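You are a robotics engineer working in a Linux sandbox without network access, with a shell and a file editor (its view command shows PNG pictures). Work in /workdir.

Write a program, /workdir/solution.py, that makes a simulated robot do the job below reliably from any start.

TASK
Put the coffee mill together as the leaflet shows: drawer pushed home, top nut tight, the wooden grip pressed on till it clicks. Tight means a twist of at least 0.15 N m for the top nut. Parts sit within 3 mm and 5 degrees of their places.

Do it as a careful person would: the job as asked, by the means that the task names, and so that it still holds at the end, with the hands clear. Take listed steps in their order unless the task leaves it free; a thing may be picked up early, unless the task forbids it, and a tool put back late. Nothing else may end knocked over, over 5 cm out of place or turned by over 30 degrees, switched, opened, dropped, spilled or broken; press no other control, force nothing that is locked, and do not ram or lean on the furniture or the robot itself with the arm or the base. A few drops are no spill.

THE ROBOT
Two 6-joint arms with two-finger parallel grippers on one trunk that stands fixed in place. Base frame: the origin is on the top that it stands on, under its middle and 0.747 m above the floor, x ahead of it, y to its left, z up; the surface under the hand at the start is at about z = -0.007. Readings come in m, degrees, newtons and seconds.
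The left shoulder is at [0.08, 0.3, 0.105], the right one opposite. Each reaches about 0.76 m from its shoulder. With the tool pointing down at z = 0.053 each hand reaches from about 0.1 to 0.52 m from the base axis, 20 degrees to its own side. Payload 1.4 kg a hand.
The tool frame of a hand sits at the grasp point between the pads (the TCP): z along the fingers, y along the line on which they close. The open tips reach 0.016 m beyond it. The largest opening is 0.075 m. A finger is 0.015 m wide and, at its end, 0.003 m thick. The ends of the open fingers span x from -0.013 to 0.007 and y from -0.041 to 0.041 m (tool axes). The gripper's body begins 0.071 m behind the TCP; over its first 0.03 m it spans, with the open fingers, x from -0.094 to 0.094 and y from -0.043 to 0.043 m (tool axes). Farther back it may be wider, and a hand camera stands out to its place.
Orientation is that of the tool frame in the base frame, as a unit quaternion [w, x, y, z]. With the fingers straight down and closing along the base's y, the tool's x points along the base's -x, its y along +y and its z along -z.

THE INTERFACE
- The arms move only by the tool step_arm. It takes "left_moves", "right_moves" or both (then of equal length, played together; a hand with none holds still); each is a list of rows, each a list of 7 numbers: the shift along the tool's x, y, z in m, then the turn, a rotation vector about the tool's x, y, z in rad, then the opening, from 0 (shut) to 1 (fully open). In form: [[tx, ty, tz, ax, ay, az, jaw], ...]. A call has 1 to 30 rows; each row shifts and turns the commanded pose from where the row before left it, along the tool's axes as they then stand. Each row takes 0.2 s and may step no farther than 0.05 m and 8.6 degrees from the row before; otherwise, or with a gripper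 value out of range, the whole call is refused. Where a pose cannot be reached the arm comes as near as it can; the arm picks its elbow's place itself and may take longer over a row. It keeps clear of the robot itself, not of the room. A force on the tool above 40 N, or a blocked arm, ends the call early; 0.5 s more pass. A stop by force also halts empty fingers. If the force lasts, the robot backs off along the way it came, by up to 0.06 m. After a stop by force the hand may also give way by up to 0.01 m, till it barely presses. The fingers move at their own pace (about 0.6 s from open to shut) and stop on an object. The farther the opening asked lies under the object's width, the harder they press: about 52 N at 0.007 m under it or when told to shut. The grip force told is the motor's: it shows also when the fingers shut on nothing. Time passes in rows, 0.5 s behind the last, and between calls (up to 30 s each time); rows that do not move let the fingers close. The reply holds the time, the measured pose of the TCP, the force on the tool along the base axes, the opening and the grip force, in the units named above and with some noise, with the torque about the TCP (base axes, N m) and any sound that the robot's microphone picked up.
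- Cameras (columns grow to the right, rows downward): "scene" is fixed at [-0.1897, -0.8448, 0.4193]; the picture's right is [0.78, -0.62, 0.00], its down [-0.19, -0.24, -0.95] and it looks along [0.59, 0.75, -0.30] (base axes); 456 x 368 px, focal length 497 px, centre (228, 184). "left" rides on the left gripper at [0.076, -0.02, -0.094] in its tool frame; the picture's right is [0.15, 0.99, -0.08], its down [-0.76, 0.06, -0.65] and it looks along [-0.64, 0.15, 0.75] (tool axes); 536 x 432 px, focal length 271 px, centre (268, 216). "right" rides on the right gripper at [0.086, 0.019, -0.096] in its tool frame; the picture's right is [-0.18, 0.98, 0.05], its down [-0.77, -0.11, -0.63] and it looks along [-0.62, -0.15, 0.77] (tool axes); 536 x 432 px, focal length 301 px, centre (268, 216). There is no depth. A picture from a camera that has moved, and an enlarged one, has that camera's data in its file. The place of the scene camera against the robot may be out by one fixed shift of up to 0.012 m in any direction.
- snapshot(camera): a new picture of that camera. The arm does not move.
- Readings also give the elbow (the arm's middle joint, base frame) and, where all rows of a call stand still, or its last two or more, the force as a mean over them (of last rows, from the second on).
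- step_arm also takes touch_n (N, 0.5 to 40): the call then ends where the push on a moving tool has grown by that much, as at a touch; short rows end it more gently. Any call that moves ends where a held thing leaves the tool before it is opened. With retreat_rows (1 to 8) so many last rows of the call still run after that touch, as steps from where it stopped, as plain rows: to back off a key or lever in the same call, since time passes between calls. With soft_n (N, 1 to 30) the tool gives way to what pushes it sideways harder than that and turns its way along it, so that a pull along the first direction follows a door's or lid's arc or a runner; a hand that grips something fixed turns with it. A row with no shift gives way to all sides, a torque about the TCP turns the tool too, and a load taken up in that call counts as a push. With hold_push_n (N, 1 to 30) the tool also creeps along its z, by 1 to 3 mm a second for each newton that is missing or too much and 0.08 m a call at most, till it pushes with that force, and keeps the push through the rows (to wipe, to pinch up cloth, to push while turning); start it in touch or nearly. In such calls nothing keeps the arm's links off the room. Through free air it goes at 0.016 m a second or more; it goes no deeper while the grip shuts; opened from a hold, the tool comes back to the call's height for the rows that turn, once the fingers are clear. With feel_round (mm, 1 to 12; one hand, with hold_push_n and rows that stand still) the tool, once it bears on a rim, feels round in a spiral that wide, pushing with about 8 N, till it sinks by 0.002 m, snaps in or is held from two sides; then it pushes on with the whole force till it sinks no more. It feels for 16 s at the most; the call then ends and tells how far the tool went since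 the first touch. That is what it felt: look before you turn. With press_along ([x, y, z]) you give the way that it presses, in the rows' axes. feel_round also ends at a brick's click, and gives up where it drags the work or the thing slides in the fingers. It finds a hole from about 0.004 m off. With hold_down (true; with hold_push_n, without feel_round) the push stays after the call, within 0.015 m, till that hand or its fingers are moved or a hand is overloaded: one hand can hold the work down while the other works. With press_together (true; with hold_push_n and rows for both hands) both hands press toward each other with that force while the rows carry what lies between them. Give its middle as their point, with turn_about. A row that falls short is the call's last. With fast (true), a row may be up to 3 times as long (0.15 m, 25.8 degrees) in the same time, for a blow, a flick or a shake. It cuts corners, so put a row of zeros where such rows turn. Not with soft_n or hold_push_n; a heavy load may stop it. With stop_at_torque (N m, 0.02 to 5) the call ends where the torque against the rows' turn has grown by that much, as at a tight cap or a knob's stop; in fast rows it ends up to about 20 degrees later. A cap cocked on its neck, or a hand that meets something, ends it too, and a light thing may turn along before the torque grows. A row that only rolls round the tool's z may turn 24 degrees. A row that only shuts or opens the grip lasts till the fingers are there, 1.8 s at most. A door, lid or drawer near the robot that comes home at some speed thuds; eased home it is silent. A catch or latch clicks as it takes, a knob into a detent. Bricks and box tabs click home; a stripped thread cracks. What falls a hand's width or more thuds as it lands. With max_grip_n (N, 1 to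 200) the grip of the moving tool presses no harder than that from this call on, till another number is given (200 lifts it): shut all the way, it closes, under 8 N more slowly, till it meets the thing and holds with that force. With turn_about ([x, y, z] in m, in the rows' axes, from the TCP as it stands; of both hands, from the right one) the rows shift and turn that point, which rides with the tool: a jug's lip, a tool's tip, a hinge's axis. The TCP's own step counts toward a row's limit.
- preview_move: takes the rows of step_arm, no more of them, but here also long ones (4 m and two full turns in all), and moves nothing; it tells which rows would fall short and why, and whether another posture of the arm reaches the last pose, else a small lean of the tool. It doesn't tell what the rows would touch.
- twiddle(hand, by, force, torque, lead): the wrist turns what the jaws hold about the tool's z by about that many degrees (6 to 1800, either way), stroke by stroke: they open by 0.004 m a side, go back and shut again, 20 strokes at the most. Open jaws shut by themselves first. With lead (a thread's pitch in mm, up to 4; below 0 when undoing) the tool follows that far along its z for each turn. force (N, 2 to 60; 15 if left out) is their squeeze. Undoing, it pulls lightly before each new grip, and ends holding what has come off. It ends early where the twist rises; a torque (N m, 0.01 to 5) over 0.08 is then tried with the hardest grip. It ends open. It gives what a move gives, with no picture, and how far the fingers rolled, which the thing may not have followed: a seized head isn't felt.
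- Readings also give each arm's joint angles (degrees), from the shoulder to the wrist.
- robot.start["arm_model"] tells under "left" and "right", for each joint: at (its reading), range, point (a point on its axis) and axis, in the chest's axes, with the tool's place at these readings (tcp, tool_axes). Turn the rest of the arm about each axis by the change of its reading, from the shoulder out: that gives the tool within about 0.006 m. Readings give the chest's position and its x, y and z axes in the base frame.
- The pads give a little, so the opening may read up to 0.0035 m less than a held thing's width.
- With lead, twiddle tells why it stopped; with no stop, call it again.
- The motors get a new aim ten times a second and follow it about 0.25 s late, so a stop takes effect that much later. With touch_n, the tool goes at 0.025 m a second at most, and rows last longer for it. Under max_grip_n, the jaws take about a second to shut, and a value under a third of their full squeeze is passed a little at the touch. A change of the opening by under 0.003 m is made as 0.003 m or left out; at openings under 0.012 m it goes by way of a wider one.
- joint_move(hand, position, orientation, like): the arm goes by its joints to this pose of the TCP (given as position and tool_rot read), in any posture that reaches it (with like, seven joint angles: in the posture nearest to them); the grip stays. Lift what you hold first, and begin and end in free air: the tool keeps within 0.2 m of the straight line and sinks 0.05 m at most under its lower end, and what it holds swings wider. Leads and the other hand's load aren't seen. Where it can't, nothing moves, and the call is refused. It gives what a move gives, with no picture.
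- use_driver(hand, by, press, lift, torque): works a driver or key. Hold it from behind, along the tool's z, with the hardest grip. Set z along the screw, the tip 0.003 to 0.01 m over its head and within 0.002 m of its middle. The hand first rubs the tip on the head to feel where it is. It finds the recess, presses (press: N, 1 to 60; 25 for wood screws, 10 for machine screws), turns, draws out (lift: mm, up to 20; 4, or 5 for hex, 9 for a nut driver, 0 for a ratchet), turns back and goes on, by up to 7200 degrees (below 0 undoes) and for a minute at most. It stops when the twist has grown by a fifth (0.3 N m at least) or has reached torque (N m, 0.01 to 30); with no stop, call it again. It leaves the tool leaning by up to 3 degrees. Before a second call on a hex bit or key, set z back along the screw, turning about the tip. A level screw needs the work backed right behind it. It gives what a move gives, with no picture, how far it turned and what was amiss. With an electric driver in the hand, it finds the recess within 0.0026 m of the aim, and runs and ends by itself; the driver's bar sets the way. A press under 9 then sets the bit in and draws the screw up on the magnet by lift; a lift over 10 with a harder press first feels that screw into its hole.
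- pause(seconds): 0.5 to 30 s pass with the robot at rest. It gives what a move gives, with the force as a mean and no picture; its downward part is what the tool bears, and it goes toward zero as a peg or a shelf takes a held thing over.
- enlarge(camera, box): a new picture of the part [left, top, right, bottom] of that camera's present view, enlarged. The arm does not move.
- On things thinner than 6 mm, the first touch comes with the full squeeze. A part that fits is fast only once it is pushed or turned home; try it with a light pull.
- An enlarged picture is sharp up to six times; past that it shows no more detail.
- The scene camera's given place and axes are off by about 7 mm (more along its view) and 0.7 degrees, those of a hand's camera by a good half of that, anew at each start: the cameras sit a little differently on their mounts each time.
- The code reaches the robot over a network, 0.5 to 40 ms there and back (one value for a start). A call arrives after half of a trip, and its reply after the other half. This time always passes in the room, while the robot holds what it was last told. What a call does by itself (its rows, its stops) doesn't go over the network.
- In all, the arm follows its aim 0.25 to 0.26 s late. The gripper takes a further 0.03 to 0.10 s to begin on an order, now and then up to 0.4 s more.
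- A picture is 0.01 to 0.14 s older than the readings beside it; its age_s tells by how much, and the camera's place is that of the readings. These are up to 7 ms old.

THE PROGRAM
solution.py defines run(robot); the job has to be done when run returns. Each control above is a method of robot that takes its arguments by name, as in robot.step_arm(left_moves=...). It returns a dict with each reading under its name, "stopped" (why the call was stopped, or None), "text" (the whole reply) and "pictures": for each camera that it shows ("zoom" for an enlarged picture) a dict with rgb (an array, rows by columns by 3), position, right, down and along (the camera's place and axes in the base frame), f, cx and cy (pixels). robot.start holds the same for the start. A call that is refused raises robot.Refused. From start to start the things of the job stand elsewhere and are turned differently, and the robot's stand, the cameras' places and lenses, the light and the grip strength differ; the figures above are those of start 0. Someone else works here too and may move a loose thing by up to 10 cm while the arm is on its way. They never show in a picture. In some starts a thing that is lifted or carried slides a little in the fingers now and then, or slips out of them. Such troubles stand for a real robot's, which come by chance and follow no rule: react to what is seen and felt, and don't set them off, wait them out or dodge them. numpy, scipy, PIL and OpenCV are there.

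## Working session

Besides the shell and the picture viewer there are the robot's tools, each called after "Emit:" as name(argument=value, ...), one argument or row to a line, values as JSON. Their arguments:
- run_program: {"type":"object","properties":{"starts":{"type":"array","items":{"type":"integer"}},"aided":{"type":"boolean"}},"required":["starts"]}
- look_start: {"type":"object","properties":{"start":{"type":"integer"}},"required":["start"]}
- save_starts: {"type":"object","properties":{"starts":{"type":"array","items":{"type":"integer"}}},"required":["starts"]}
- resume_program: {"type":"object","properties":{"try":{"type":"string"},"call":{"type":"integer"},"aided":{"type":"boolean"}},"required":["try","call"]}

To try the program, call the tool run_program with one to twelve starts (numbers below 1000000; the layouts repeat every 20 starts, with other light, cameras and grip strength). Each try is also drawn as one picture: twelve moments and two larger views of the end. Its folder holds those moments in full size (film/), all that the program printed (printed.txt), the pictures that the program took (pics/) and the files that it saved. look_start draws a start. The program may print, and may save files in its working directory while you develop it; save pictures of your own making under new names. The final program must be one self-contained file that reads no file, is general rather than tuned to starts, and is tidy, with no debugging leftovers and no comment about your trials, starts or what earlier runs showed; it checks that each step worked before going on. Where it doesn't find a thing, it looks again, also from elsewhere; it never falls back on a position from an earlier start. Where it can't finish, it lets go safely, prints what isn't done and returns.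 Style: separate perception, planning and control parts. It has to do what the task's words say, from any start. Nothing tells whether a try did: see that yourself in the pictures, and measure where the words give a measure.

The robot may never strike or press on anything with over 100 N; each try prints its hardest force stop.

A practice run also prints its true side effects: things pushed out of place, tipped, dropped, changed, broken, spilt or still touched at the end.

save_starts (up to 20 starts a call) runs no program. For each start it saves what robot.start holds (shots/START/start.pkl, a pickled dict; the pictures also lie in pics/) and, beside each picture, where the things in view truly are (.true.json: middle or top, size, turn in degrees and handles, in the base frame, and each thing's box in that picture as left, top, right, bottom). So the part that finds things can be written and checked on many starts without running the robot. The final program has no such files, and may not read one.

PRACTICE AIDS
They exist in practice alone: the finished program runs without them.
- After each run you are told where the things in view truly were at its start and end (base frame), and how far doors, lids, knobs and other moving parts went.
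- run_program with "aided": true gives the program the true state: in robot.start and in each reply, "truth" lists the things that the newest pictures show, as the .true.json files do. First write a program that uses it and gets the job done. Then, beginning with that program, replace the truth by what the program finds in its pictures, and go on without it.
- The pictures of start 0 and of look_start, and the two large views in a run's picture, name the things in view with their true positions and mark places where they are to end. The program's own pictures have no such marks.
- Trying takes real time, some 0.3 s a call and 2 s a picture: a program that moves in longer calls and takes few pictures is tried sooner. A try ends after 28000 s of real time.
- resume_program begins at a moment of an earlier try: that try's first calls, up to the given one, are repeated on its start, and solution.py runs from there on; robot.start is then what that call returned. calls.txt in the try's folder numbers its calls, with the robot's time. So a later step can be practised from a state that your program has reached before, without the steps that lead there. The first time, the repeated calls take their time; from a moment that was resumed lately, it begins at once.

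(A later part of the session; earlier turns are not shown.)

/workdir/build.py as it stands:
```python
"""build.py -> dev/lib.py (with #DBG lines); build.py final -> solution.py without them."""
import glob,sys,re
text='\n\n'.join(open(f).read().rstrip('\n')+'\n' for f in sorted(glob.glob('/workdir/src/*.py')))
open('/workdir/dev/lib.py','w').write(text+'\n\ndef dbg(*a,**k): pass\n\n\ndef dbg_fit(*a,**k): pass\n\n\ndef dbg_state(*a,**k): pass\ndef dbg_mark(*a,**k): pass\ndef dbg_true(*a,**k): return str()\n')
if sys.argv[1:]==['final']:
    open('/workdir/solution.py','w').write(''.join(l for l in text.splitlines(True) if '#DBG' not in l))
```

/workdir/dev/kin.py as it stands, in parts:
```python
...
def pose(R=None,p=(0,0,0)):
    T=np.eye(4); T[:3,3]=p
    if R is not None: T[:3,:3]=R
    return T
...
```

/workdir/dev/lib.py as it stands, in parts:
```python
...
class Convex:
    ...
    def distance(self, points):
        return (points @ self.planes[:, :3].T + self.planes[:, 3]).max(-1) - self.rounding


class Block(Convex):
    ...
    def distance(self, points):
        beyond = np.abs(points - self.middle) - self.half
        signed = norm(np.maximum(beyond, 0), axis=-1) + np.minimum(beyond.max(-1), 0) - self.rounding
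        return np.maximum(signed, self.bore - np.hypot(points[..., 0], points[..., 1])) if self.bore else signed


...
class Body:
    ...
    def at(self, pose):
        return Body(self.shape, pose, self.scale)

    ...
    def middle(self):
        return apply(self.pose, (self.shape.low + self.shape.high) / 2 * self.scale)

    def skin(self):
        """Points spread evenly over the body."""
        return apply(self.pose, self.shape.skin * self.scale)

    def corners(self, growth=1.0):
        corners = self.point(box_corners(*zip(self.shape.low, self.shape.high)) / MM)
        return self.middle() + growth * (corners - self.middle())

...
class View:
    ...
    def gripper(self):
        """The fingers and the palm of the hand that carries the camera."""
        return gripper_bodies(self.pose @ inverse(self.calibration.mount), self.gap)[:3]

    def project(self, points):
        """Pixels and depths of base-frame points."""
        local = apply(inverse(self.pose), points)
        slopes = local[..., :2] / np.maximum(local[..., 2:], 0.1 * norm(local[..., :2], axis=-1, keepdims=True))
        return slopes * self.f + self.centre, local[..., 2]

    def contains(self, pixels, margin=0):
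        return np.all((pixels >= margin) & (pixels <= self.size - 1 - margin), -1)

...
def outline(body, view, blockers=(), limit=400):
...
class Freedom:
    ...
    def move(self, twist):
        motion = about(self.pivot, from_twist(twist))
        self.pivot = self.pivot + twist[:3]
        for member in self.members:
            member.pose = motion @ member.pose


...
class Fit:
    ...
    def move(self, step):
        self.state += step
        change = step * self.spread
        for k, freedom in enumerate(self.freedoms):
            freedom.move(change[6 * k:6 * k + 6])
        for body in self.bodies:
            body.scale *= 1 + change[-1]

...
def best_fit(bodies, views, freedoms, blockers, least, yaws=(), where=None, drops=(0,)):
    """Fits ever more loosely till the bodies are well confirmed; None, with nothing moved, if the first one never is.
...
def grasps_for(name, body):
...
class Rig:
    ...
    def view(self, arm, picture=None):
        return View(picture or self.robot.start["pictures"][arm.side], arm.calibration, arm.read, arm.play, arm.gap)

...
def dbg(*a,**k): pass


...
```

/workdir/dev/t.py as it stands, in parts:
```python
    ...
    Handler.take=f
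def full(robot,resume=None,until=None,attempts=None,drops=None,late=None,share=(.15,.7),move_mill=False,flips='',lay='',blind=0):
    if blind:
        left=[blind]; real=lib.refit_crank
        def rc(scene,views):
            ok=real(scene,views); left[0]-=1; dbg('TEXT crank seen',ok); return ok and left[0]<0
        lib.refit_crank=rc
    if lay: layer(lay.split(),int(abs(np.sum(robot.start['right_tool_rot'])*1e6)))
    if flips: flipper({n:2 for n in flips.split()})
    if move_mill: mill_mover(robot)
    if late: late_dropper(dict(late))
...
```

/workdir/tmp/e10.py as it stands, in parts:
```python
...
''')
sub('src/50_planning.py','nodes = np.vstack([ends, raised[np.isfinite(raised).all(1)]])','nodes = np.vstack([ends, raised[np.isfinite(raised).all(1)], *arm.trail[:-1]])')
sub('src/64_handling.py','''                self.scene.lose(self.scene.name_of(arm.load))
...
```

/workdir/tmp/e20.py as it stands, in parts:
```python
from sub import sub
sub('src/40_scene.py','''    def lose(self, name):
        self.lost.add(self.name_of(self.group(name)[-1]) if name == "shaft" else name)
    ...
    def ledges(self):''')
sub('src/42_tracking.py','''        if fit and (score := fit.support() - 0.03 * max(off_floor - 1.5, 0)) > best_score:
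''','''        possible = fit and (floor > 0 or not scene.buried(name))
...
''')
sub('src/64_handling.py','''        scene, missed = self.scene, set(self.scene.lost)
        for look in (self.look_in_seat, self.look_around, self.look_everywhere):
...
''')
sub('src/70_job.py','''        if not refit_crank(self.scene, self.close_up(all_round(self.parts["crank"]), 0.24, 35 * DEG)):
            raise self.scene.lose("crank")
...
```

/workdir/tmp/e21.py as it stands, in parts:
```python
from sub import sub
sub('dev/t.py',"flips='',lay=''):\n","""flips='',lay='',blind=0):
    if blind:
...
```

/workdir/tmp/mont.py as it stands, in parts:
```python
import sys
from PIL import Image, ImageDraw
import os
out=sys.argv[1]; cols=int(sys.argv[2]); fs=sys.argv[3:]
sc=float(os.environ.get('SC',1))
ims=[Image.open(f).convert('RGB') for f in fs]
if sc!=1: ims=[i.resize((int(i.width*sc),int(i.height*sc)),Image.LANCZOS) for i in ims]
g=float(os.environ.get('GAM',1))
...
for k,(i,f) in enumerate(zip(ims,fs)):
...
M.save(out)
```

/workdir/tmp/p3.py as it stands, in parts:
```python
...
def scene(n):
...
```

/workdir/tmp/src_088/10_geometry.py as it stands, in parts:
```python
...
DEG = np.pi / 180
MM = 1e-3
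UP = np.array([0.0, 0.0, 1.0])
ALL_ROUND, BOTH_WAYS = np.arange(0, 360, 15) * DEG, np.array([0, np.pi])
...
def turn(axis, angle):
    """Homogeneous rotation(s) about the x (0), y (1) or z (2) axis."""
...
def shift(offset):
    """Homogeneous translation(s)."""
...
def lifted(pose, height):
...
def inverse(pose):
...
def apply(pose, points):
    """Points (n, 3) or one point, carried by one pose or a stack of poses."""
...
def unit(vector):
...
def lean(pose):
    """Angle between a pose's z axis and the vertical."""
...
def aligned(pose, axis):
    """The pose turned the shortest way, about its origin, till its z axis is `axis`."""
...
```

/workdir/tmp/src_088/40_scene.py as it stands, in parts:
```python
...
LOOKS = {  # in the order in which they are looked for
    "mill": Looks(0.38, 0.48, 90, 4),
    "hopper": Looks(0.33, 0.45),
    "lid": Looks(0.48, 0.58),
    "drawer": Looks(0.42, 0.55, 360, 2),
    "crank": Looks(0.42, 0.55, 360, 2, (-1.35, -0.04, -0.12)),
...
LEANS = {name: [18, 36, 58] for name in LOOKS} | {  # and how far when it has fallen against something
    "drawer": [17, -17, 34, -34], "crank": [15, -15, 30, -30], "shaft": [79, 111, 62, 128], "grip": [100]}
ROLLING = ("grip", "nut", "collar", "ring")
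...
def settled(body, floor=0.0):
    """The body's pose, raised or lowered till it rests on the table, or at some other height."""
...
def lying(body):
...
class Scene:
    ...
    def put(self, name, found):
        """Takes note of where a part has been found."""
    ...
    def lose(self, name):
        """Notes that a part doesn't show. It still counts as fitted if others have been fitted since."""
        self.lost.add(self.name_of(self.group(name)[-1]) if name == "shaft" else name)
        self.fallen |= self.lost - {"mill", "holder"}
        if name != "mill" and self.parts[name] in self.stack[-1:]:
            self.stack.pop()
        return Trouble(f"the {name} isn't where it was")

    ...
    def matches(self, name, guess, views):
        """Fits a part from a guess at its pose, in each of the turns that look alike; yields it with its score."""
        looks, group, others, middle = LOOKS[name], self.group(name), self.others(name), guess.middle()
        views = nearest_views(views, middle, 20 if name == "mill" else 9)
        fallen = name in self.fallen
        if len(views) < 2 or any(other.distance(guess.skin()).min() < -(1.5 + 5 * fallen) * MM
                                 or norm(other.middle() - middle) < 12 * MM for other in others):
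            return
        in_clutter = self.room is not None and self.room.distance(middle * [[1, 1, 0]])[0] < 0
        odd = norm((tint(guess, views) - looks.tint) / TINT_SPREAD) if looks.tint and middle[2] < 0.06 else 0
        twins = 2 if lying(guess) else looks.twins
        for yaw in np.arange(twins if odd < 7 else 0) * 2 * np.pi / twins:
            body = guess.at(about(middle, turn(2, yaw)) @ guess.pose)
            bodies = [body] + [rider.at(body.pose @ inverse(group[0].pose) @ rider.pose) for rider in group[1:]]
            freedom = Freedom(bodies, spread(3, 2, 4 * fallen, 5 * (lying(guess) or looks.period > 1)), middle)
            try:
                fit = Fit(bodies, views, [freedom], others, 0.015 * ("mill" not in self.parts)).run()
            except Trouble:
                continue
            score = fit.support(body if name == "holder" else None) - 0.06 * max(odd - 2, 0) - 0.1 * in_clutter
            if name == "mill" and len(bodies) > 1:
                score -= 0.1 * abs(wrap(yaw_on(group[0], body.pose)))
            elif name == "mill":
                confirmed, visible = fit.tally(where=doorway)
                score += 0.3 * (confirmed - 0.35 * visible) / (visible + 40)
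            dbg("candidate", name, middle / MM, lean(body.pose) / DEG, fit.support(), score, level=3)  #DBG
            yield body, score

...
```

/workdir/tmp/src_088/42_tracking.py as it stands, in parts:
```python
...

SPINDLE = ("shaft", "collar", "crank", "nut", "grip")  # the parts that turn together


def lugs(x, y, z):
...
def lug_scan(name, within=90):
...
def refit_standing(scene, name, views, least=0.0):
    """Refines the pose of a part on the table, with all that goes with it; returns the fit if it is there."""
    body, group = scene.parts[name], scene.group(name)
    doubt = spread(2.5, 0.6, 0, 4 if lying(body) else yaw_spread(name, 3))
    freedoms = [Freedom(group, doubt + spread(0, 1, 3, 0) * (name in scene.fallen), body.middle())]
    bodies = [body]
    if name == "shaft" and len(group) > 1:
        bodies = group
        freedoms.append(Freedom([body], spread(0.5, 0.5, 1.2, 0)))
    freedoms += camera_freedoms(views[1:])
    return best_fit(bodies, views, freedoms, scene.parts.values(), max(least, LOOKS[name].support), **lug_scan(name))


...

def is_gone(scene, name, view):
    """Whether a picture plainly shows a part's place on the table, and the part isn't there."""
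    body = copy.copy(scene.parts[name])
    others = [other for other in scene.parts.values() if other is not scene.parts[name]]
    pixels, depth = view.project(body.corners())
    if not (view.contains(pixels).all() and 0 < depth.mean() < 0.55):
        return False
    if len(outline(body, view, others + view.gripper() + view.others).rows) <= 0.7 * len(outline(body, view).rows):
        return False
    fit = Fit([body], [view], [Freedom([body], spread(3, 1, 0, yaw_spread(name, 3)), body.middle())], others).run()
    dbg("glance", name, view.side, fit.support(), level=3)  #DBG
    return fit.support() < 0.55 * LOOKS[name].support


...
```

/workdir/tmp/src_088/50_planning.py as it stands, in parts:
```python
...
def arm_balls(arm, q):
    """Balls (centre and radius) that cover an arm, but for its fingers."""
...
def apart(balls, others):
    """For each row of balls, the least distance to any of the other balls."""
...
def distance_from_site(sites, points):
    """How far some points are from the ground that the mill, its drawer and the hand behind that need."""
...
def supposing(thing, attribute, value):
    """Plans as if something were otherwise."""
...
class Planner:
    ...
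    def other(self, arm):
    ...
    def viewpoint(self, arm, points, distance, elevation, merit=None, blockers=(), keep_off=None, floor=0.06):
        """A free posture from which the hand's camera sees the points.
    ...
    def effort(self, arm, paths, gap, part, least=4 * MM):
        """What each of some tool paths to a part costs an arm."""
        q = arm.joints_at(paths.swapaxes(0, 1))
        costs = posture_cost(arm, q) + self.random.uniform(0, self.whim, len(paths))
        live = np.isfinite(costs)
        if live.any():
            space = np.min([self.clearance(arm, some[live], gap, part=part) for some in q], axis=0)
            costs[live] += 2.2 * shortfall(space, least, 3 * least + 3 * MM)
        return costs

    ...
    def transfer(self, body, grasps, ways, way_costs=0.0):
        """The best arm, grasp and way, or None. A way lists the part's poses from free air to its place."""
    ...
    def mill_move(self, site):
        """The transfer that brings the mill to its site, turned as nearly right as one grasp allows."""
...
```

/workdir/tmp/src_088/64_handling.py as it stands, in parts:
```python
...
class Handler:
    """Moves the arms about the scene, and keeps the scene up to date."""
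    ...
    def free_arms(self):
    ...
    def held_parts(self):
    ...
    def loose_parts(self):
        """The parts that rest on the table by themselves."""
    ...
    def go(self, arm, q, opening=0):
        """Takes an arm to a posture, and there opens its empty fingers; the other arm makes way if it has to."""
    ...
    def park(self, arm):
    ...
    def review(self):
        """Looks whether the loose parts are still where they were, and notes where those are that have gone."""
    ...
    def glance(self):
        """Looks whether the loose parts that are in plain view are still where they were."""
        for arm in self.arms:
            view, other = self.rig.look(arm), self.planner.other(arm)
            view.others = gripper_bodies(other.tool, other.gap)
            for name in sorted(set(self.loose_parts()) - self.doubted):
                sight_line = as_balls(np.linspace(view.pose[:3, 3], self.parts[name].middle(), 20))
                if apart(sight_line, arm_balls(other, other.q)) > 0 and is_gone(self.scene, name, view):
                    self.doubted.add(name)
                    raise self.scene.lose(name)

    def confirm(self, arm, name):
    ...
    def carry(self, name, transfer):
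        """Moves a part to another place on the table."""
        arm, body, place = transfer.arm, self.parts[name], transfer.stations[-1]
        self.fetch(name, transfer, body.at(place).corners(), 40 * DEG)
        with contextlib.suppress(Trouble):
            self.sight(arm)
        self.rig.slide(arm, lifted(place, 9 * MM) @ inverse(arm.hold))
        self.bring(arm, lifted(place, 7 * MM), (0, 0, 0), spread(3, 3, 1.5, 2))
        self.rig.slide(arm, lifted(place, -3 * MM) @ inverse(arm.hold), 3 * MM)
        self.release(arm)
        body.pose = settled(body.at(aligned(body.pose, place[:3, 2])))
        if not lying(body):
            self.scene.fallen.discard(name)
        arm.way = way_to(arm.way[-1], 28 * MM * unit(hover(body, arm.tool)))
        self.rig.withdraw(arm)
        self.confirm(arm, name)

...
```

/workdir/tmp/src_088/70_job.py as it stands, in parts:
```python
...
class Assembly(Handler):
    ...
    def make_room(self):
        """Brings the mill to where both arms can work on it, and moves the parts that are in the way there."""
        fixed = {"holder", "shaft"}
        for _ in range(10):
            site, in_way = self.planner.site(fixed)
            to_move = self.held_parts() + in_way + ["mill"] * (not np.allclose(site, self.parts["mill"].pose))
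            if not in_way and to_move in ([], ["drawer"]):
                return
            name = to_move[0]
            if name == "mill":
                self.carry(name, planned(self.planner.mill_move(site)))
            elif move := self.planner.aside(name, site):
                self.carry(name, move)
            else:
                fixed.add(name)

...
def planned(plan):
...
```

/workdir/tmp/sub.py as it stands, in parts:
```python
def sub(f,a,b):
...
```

View /workdir/tmp/m.png

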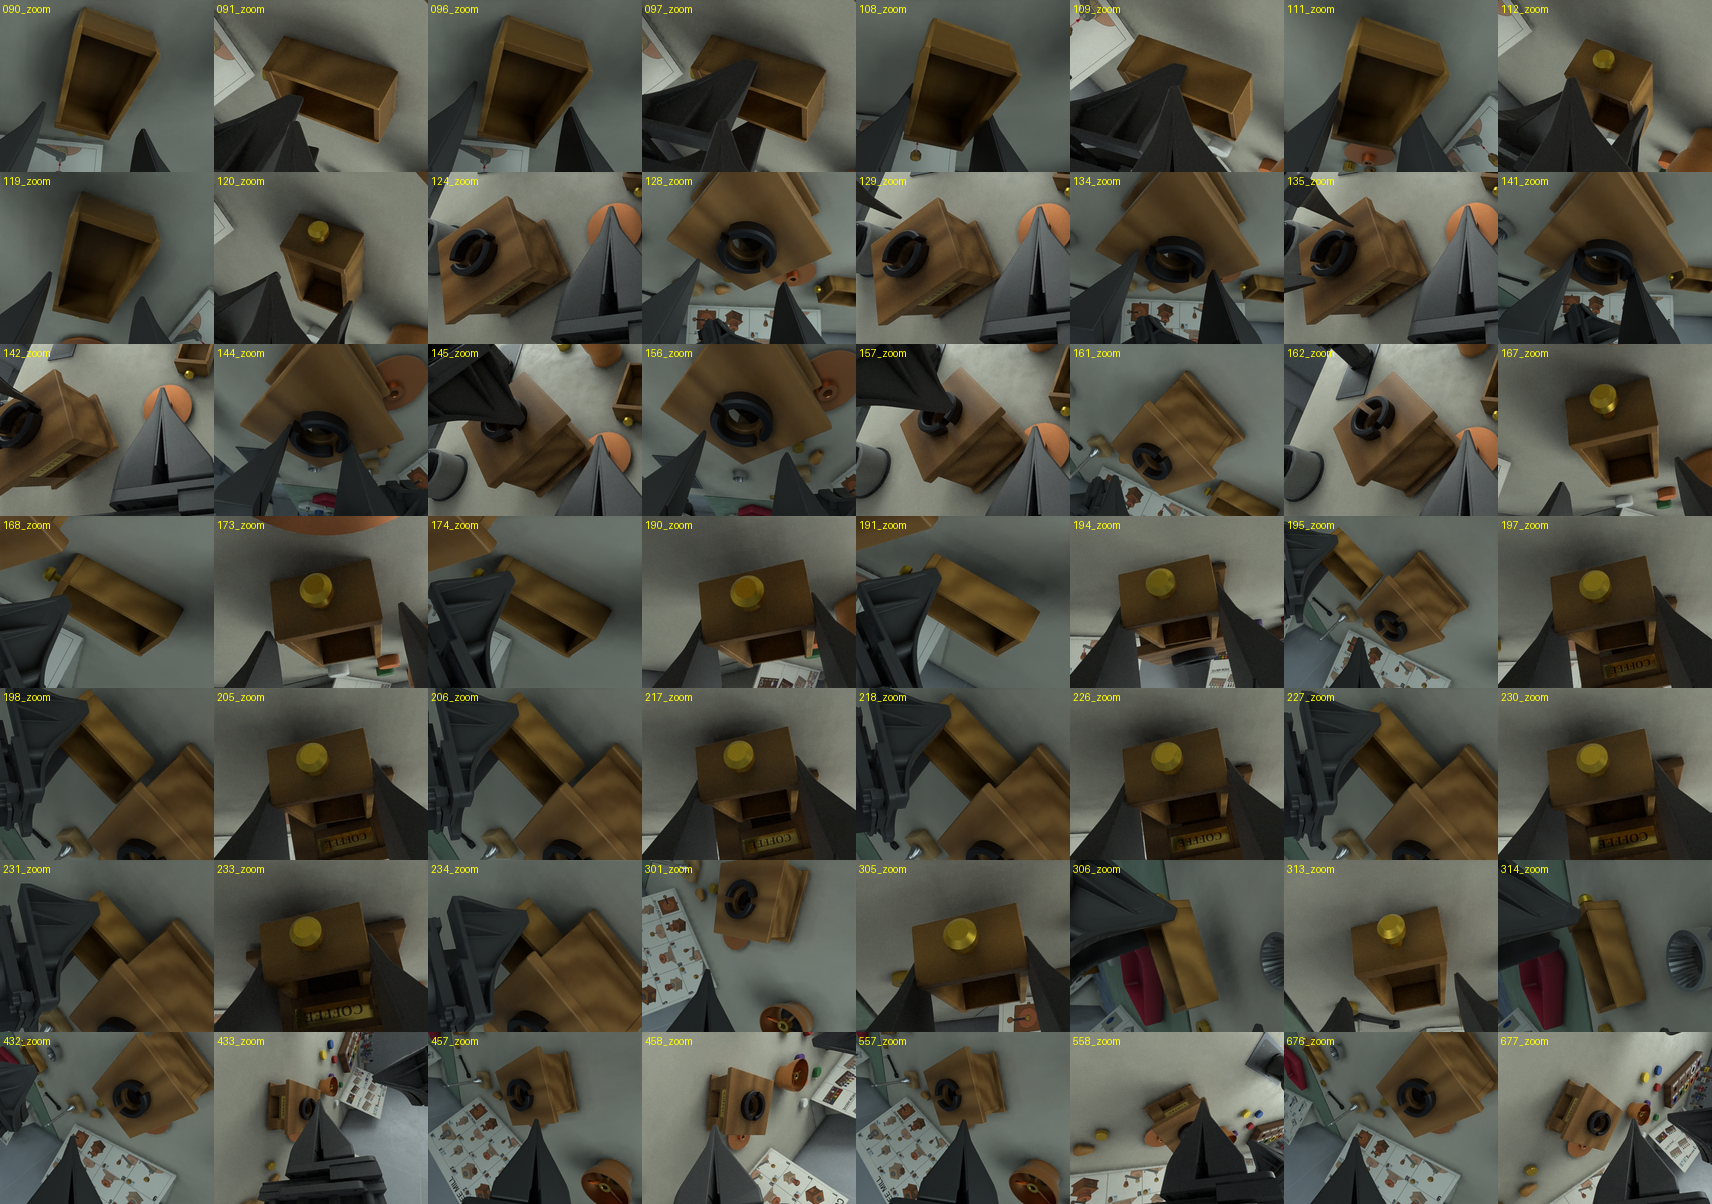

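```bash
cd /workdir && R=runs/088_start210/pics; SC=0.75 python3 tmp/mont.py tmp/m.png 4 $R/{124,142,144,145,156,157,162,195,233,234,793,814}_zoom.png; ls $R | sed 's/\.png//' | grep -v json | sort -n | awk -F_ '$1>85 && $1<175' | tr '\n' ' '
```

```text
090_zoom 091_zoom 092_left 093_right 096_zoom 097_zoom 108_zoom 109_zoom 111_zoom 112_zoom 119_zoom 120_zoom 124_zoom 128_zoom 129_zoom 130_left 131_right 134_zoom 135_zoom 141_zoom 142_zoom 144_zoom 145_zoom 156_zoom 157_zoom 161_zoom 162_zoom 167_zoom 168_zoom 169_left 170_right 173_zoom 174_zoom 
```

View /workdir/tmp/m.png

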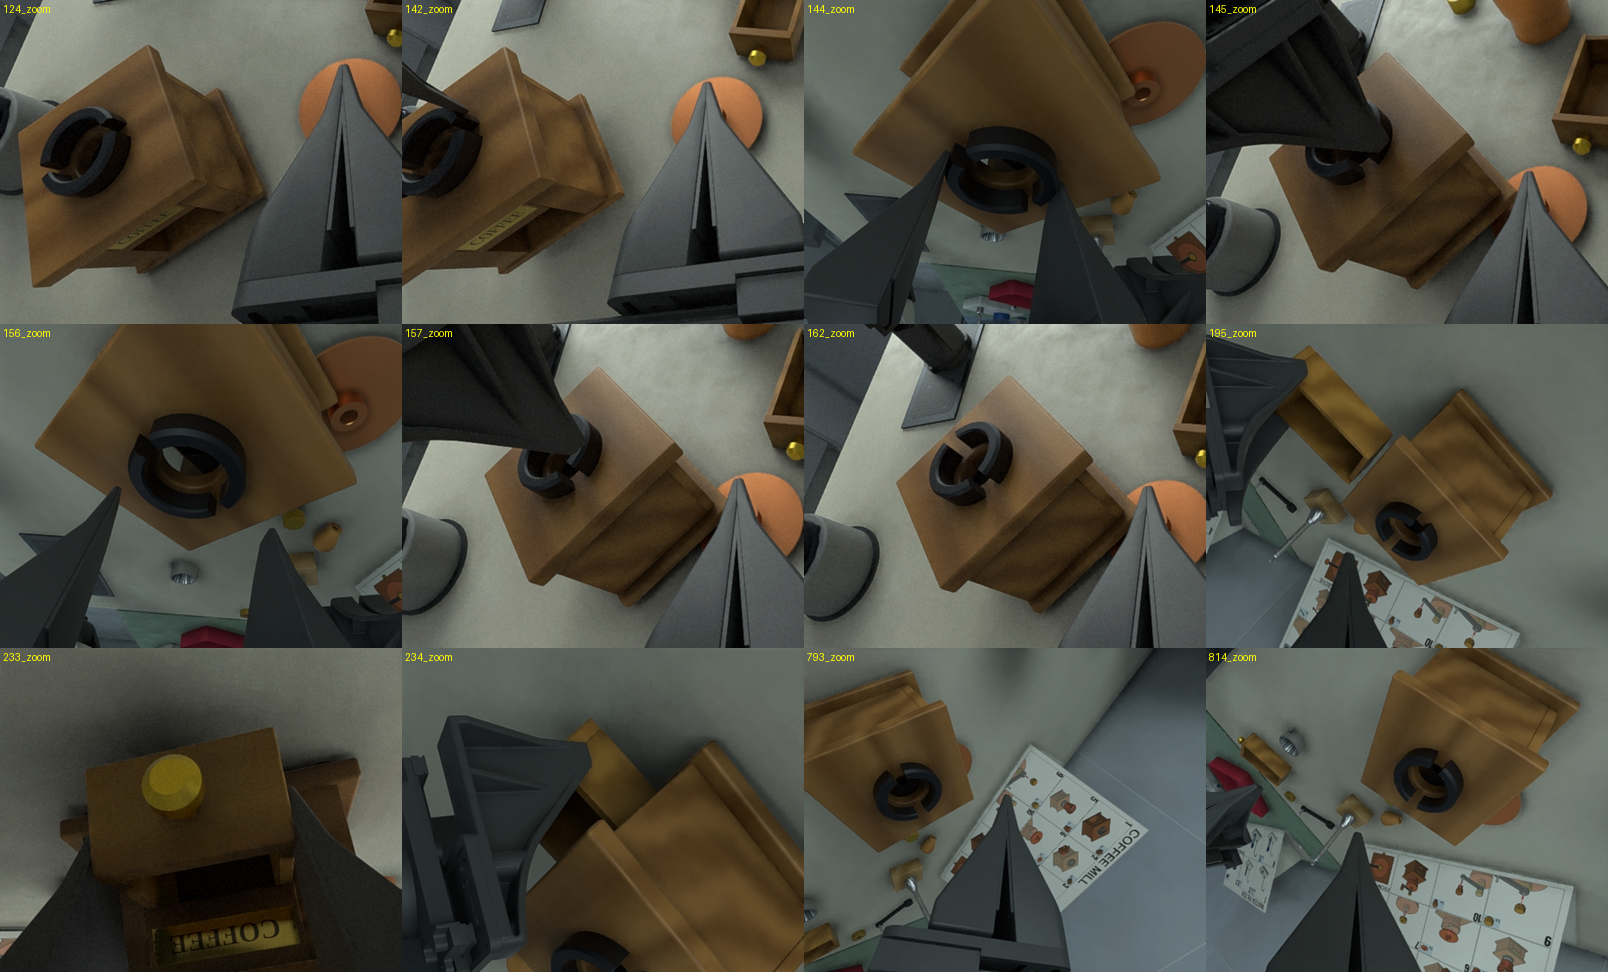

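```bash
cd /workdir && cat > tmp/e22.py <<'E'
from sub import sub
sub('src/40_scene.py','''"shaft": [79, 111, 62, 128], "grip": [100]}''','''"shaft": [79, 111, 62, 128], "grip": [100], "mill": []}''')
sub('src/40_scene.py','''self.fallen |= self.lost - {"mill", "holder"}''','''self.fallen |= self.lost - {"holder"}''')
sub('src/42_tracking.py','''# the parts that turn together
''','''# the parts that turn together
LEVEL = 2.2 * DEG  # a mill that leans more stands on something
''')
sub('src/42_tracking.py','''    return best_fit(bodies, views, freedoms, scene.parts.values(), max(least, LOOKS[name].support), **lug_scan(name))
''','''    fit = best_fit(bodies, views, freedoms, scene.parts.values(), max(least, LOOKS[name].support), **lug_scan(name))
    if name == "mill" and name in scene.fallen: dbg("TEXT", "mill leans", lean(body.pose) / DEG)  #DBG
    if fit and name == "mill" and name in scene.fallen and lean(body.pose) < LEVEL:
        scene.fallen.discard(name)
        scene.put(name, body.at(settled(body.at(aligned(body.pose, UP)))))
        return refit_standing(scene, name, views, least)
    return fit
''')
sub('src/42_tracking.py','''def is_gone(scene, name, view):
    """Whether a picture plainly shows a part's place on the table, and the part isn't there."""
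    body = copy.copy(scene.parts[name])
    others = [other for other in scene.parts.values() if other is not scene.parts[name]]
    pixels, depth = view.project(body.corners())
    if not (view.contains(pixels).all() and 0 < depth.mean() < 0.55):
        return False
    if len(outline(body, view, others + view.gripper() + view.others).rows) <= 0.7 * len(outline(body, view).rows):
        return False
''','''def in_plain_view(scene, name, view):
    body, blockers = scene.parts[name], [*scene.parts.values(), *view.gripper(), *view.others]
    pixels, depth = view.project(body.corners())
    return (view.contains(pixels).all() and 0 < depth.mean() < 0.55
            and len(outline(body, view, blockers).rows) > 0.7 * len(outline(body, view).rows))


def is_gone(scene, name, view):
    """Whether a part is missing from a picture that plainly shows its place on the table."""
    body = copy.copy(scene.parts[name])
    others = [other for other in scene.parts.values() if other is not scene.parts[name]]
''')
sub('src/64_handling.py','''        """Looks whether the loose parts that are in plain view are still where they were."""
        for arm in self.arms:''','''        """Checks that the loose parts that are in plain view are still where they were; returns their names."""
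        seen = set()
        for arm in self.arms:''')
sub('src/64_handling.py','''                if apart(sight_line, arm_balls(other, other.q)) > 0 and is_gone(self.scene, name, view):
                    self.doubted.add(name)
                    raise self.scene.lose(name)
''','''                if apart(sight_line, arm_balls(other, other.q)) > 0 and in_plain_view(self.scene, name, view):
                    if is_gone(self.scene, name, view):
                        self.doubted.add(name)
                        raise self.scene.lose(name)
                    seen.add(name)
        return seen

    def look_over(self, place):
        """Checks on the loose parts around the place where the mill is to be set down, as one may lie there now."""
        mill, seen = self.parts["mill"].at(place), set(self.doubted)
        for name in self.loose_parts():
            body, others = self.parts[name], self.scene.others(name)
            for arm in sorted(self.free_arms(), key=lambda arm: norm(arm.shoulder - body.middle())):
                if name not in seen and mill.distance(body.skin()).min() < 0.1:
                    self.go(arm, self.planner.viewpoint(arm, body.corners(), 0.35, 60 * DEG, None, others, floor=0.16))
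                    seen |= self.glance()
''')
sub('src/64_handling.py','''        if not lying(body):
            self.scene.fallen.discard(name)
''','''        if name == "mill":
            self.scene.fallen.add(name)  # till it is seen to stand level
        elif not lying(body):
            self.scene.fallen.discard(name)
''')
sub('src/70_job.py','''        fixed = {"holder", "shaft"}
        for _ in range(10):
            site, in_way = self.planner.site(fixed)
            to_move = self.held_parts() + in_way + ["mill"] * (not np.allclose(site, self.parts["mill"].pose))
''','''        mill, fixed = self.parts["mill"], {"holder", "shaft"}
        for _ in range(10):
            if "mill" in self.scene.fallen and not self.held_parts():
                self.review()
                fixed |= {name for name in self.loose_parts() if mill.distance(self.parts[name].skin()).min() < 8 * MM}
            site, in_way = self.planner.site(fixed)
            to_move = self.held_parts() + in_way + ["mill"] * (not np.allclose(site, mill.pose))
''')
sub('src/70_job.py','''                self.carry(name, planned(self.planner.mill_move(site)))
''','''                move = planned(self.planner.mill_move(site))
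                self.look_over(move.stations[-1])
                self.carry(name, move)
''')
sub('src/50_planning.py','''        live = np.isfinite(costs)
        with supposing(self.scene, "parts", {}):''','''        if any(arm.load is mill for arm in self.arms):
            costs[0] = np.inf
        elif "mill" in self.scene.fallen:
            prop = (mill.pose[:3, 3] - 0.05 * unit(mill.pose[:3, 2] * [1, 1, 0])) * [1, 1, 0]
            costs += 30 * (distance_from_site(sites, [prop]) < 16 * MM)
        live = np.isfinite(costs)
        with supposing(self.scene, "parts", {}):''')
sub('dev/t.py',"def full(robot,","""def staler(what,look):
    '''once: really moves a part to the edge of the mill's site, and lets the program forget it'''
    over=Handler.look_over; done=[]; rnd=np.random.default_rng(1)
    def f(s,place):
        if not done:
            done.append(1); b=s.parts[what]; was=b.pose; m=s.parts['mill'].at(place); opts=[]
            for _ in range(3000):
                T=shift(np.r_[rnd.uniform(-.25,.25,2),0])@was; sk=b.at(T).skin(); deep=np.abs(apply(inverse(place),sk)[:,:2]).max(1).min()
                if .03<deep<.042 and min(o.distance(sk).min() for o in s.scene.others(what))>.012: opts.append(T)
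            for T in sorted(opts,key=lambda T:norm(T-was))[:60]:
                if mv:=s.planner.transfer(b,grasps_for(what,b),lifted((T@turn(2,ALL_ROUND[::2]))[:,None],np.array([.03,0]))):
                    s.carry(what,mv); s.park(mv.arm); dbg('TEXT staled',what,(b.pose-was)[:3,3]/MM); b.pose=was
                    if not look: s.doubted.add(what)
                    break
        over(s,place)
    Handler.look_over=f
def full(robot,""")
sub('dev/t.py',"blind=0):\n","blind=0,stale=None):\n    if stale: staler(*stale[int(__import__('os').getcwd().split('start')[-1])])\n")
E
./py tmp/e22.py && python3 build.py && ./st "attempts=9,until='push the drawer',stale={230:('lid',False),224:('lid',True)}" && awk 'length>120 && !/#DBG/' src/*.py; grep -n "def aligned" -A7 src/10_geometry.py
```

```text
91:def aligned(pose, axis):
92-    """The pose turned the shortest way, about its origin, till its z axis is `axis`."""
93-    cross = np.cross(pose[:3, 2], axis)
94-    angle = np.arctan2(norm(cross), pose[:3, 2] @ axis)
95-    out = pose.copy()
96-    out[:3, :3] = cv2.Rodrigues(unit(cross) * angle)[0] @ pose[:3, :3]
97-    return out
98-
```

Emit:
run_program(
  starts=[230,224],
  aided=true,
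)

```text
start 230: the program ran to its end; ended at 587 s after 407 calls; force stops 0; side effects: none; picture: runs/089_start230/film.png
truly, at the start (base frame, m): mill body middle [0.222, -0.033, 0.049], turned 34.0 degrees; mill drawer middle [0.437, 0.103, 0.015], turned 75.0 degrees; burr shaft middle [0.407, -0.221, 0.073], turned -177.0 degrees; ring burr middle [0.247, -0.257, 0.008], turned -39.0 degrees; copper hopper middle [0.355, 0.269, 0.028], turned -8.0 degrees; hopper lid middle [0.412, -0.047, 0.009], turned -59.0 degrees; thrust collar middle [0.372, -0.435, 0.003], turned -170.0 degrees; crank middle [0.439, -0.388, 0.011], turned -129.0 degrees; top nut middle [0.372, -0.104, 0.007], turned 168.0 degrees; crank grip middle [0.413, -0.132, 0.01], turned 70.0 degrees; tube cap middle [0.432, 0.357, 0.006], turned -91.0 degrees; tube cap middle [0.357, 0.357, 0.006], turned -75.0 degrees; burr holder middle [0.407, -0.221, 0.01], turned -68.0 degrees; tube cap middle [0.513, 0.337, 0.006], turned -83.0 degrees; tube cap middle [0.245, 0.333, 0.006], turned -80.0 degrees; tube cap middle [0.302, 0.424, 0.006], turned -69.0 degrees
truly, at the end (base frame, m): mill body middle [0.254, -0.096, 0.049], turned -16.0 degrees; mill drawer middle [0.24, -0.144, 0.027], turned -16.0 degrees; burr shaft middle [0.407, -0.221, 0.073], turned -177.0 degrees; ring burr middle [0.334, -0.325, 0.008], turned -69.0 degrees; copper hopper middle [0.355, 0.269, 0.028], turned -8.0 degrees; hopper lid middle [0.365, 0.031, 0.009], turned -149.0 degrees; thrust collar middle [0.372, -0.435, 0.003], turned -170.0 degrees; crank middle [0.439, -0.388, 0.011], turned -129.0 degrees; top nut middle [0.372, -0.104, 0.007], turned 168.0 degrees; crank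 grip middle [0.42, -0.133, 0.01], turned 6.0 degrees; burr holder middle [0.407, -0.221, 0.01], turned -68.0 degrees; leaflet middle [0.615, -0.083, 0.121], turned -92.0 degrees
To put the drawer in: the lid isn't where it was.
To put the drawer in: the mill has shifted.
407 calls 626s

start 224: the program ran to its end; ended at 403 s after 305 calls; force stops 0; side effects: none; picture: runs/089_start224/film.png
truly, at the start (base frame, m): mill body middle [0.225, -0.097, 0.044], turned 3.0 degrees; mill drawer middle [0.262, 0.084, 0.009], turned -67.0 degrees; burr shaft middle [0.418, -0.194, 0.068], turned -130.0 degrees; ring burr middle [0.281, -0.294, 0.002], turned -36.0 degrees; copper hopper middle [0.389, 0.242, 0.022], turned 164.0 degrees; hopper lid middle [0.424, 0.004, 0.003], turned -70.0 degrees; thrust collar middle [0.408, -0.27, -0.003], turned -62.0 degrees; crank middle [0.464, -0.414, 0.006], turned 3.0 degrees; top nut middle [0.341, -0.266, 0.001], turned 165.0 degrees; crank grip middle [0.337, -0.183, 0.004], turned -108.0 degrees; tube cap middle [0.485, 0.323, 0.0], turned -87.0 degrees; burr holder middle [0.418, -0.194, 0.004], turned -82.0 degrees; tube cap middle [0.415, 0.401, 0.0], turned -107.0 degrees; tube cap middle [0.305, 0.366, 0.0], turned -141.0 degrees; tube cap middle [0.549, 0.326, 0.0], turned -119.0 degrees; tube cap middle [0.395, 0.463, 0.0], turned -110.0 degrees
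truly, at the end (base frame, m): mill body middle [0.299, -0.001, 0.044], turned -60.0 degrees; mill drawer middle [0.257, -0.025, 0.021], turned -60.0 degrees; burr shaft middle [0.418, -0.194, 0.068], turned -130.0 degrees; ring burr middle [0.281, -0.294, 0.002], turned -36.0 degrees; copper hopper middle [0.389, 0.242, 0.022], turned 164.0 degrees; hopper lid middle [0.258, 0.18, 0.003], turned -129.0 degrees; thrust collar middle [0.408, -0.27, -0.003], turned -62.0 degrees; crank middle [0.464, -0.414, 0.006], turned 3.0 degrees; top nut middle [0.341, -0.266, 0.001], turned 165.0 degrees; crank grip middle [0.337, -0.183, 0.004], turned -108.0 degrees; burr holder middle [0.418, -0.194, 0.004], turned -82.0 degrees; tube cap middle [0.305, 0.366, 0.0], turned -141.0 degrees; tube cap middle [0.3, 0.457, 0.0], turned -121.0 degrees; tube cap middle [0.415, 0.401, 0.0], turned -107.0 degrees; tube cap middle [0.485, 0.323, 0.0], turned -87.0 degrees; leaflet middle [0.631, -0.082, 0.134], turned -96.0 degrees
To put the drawer in: the lid isn't where it was.
305 calls 463s
```

```bash
cd /workdir && for s in 230 224; do echo == $s; grep "MARK\|TROUBLE\|leans\|staled\| site \| take \|MOVED\|NUDGED\|search" runs/089_start$s/log.txt | sed -n '11,$p' | cut -c1-100; grep -h " glance " runs/089_start$s/log.txt | awk '{print $6}' | sort -n | tr '\n' ' '; echo; done
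```

```text
== 230
72 69s MARK put the drawer in
72 69s site [255. -15.   0.] 0.00 cost 4.32 50.32 ['ring', 'drawer']
73 106s take ring right 0.39 [ 18.4 -13.7 139.4  48.8  18.4  69.5  -0.1   5.3 115.2  58.1  19.8  81.
97 128s site [255.  30.   0.] 0.00 cost 3.32 51.52 ['drawer']
99 139s take drawer left 4.14 [-26.9  34.3  82.3  54.7  -1.7 -12.9 -25.2  28.3  84.3  66.4  10.3  78
100 142s MOVED hopper lid [0.412, -0.047, 0.009] [0.436, 0.018, 0.009] -59.00 -59.00
100 142s NUDGED crank grip 6mm -62deg
105 144s TROUBLE the lid isn't where it was
105 144s MARK put the drawer in
124 192s search lid [ 83.4 434.4  24.9  12.1   0.5]
128 199s site [270.  15.   0.] -15.00 cost 3.30 51.53 ['drawer']
130 207s take drawer left 4.63 [-26.8  34.1  82.2  54.9  -1.7 -13.  -74.9  -8.8 126.8  52.2   0.9  -
157 232s site [270.  15.   0.] -15.00 cost 2.11 52.16 []
160 242s take lid left 0.48 [-36.3  36.   80.2  44.7   1.4   2.  -38.4  30.4  81.   69.6  20.6  90.2
186 274s TEXT staled lid [-71.9  11.7   0.5]
194 293s take mill left 0.50 [-64.5  17.7  86.8  64.2  -8.4 -38.6 -53.4  14.   87.   65.7   6.4  20.
221 319s TEXT mill leans 3.87
221 319s TROUBLE the mill has shifted
221 319s MARK put the drawer in
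314 468s search lid [ 75.7 363.   37.4  10.3   0.4]
318 485s site [255. -90.   0.] -15.00 cost 4.89 54.46 []
332 516s TEXT mill leans 3.99
332 516s take mill right 0.53 [ 57.3  18.7  86.4  61.7  11.8  40.8  45.8   1.3 102.5  64.3   6.6  30
336 519s TEXT mill leans 3.88
342 522s TEXT mill leans 3.91
358 536s TEXT mill leans 0.05
358 536s site [253.5 -93.5   1.3] -15.09 cost 3.59 3.59 []
361 544s take drawer right 0.17 [ 71.9   4.9 125.2  19.9 -19.9 -28.2  -1.5 -30.7 137.2  65.5 -33.8 -
407 587s MARK push the drawer home
0.03 0.51 0.53 0.60 0.64 0.65 0.67 0.67 0.67 0.68 0.70 0.70 0.73 0.75 0.76 0.76 0.76 0.79 0.79 0.79 0.80 0.80 0.80 0.80 0.81 0.81 0.82 0.83 0.83 0.84 0.84 0.85 0.86 0.87 0.87 0.87 0.87 0.88 0.88 0.88 0.89 0.89 0.89 0.89 0.89 0.90 0.90 0.90 0.91 0.91 0.93 0.94 0.95 0.95 0.95 0.96 0.96 
== 224
72 68s MARK put the drawer in
72 68s site [255. -30.   0.] 180.00 cost 4.03 3.51 ['drawer']
74 106s take drawer left 2.71 [-64.5   5.9 123.1  49.1 -34.3 -86.2 -50.  -18.5 137.5  52.9  34.6  74
100 136s site [255. -30.   0.] 180.00 cost 2.83 3.51 []
102 146s take lid left 0.61 [-38.4  38.4  77.8  44.4   2.5   5.6 -44.4  34.   77.   69.5  20.5  90.1
139 186s TEXT staled lid [-85.1  -8.7   1.5]
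141 190s TROUBLE the lid isn't where it was
141 190s MARK put the drawer in
158 239s search lid [ 74.9 341.7  -4.2  11.7   0.4]
162 249s site [300.   0.   0.] -60.00 cost 3.56 4.69 ['lid']
165 255s take lid left 1.57 [-44.3  34.9  82.1  63.5  20.7  90.  -26.1  -7.2 128.   55.5  19.9  77.4
194 282s site [300.   0.   0.] -60.00 cost 2.36 3.50 []
200 293s take mill right 0.50 [ 50.6  -5.9 114.9  56.8  -3.9 -11.7  51.3  22.6  76.6  71.8  10.9  50
227 317s TEXT mill leans 0.13
227 317s site [299.4  -0.1   0.8] -59.95 cost 0.00 0.00 []
230 324s take drawer left 3.27 [ -48.2  -13.4  142.8   49.1   10.4 -100.7  -77.6   17.8  103.4   68.
259 360s take drawer right 0.00 [ 76.4   2.1 129.5  13.6  -4.4  -4.6  75.  -23.9 135.3  42.6  23.   
305 403s MARK push the drawer home
0.04 0.55 0.65 0.65 0.68 0.71 0.74 0.76 0.76 0.79 0.82 0.82 0.84 0.85 0.85 0.85 0.86 0.87 0.89 0.90 0.96 
```

```bash
cd /workdir && python3 build.py final && cp solution.py tmp/solution_090.py && rm -rf tmp/src_090 && cp -r src tmp/src_090; awk 'length>120' solution.py; grep -c -i "dbg" solution.py; python3 -c "import solution"; wc -l solution.py
```

```text
0
3378 solution.py
```

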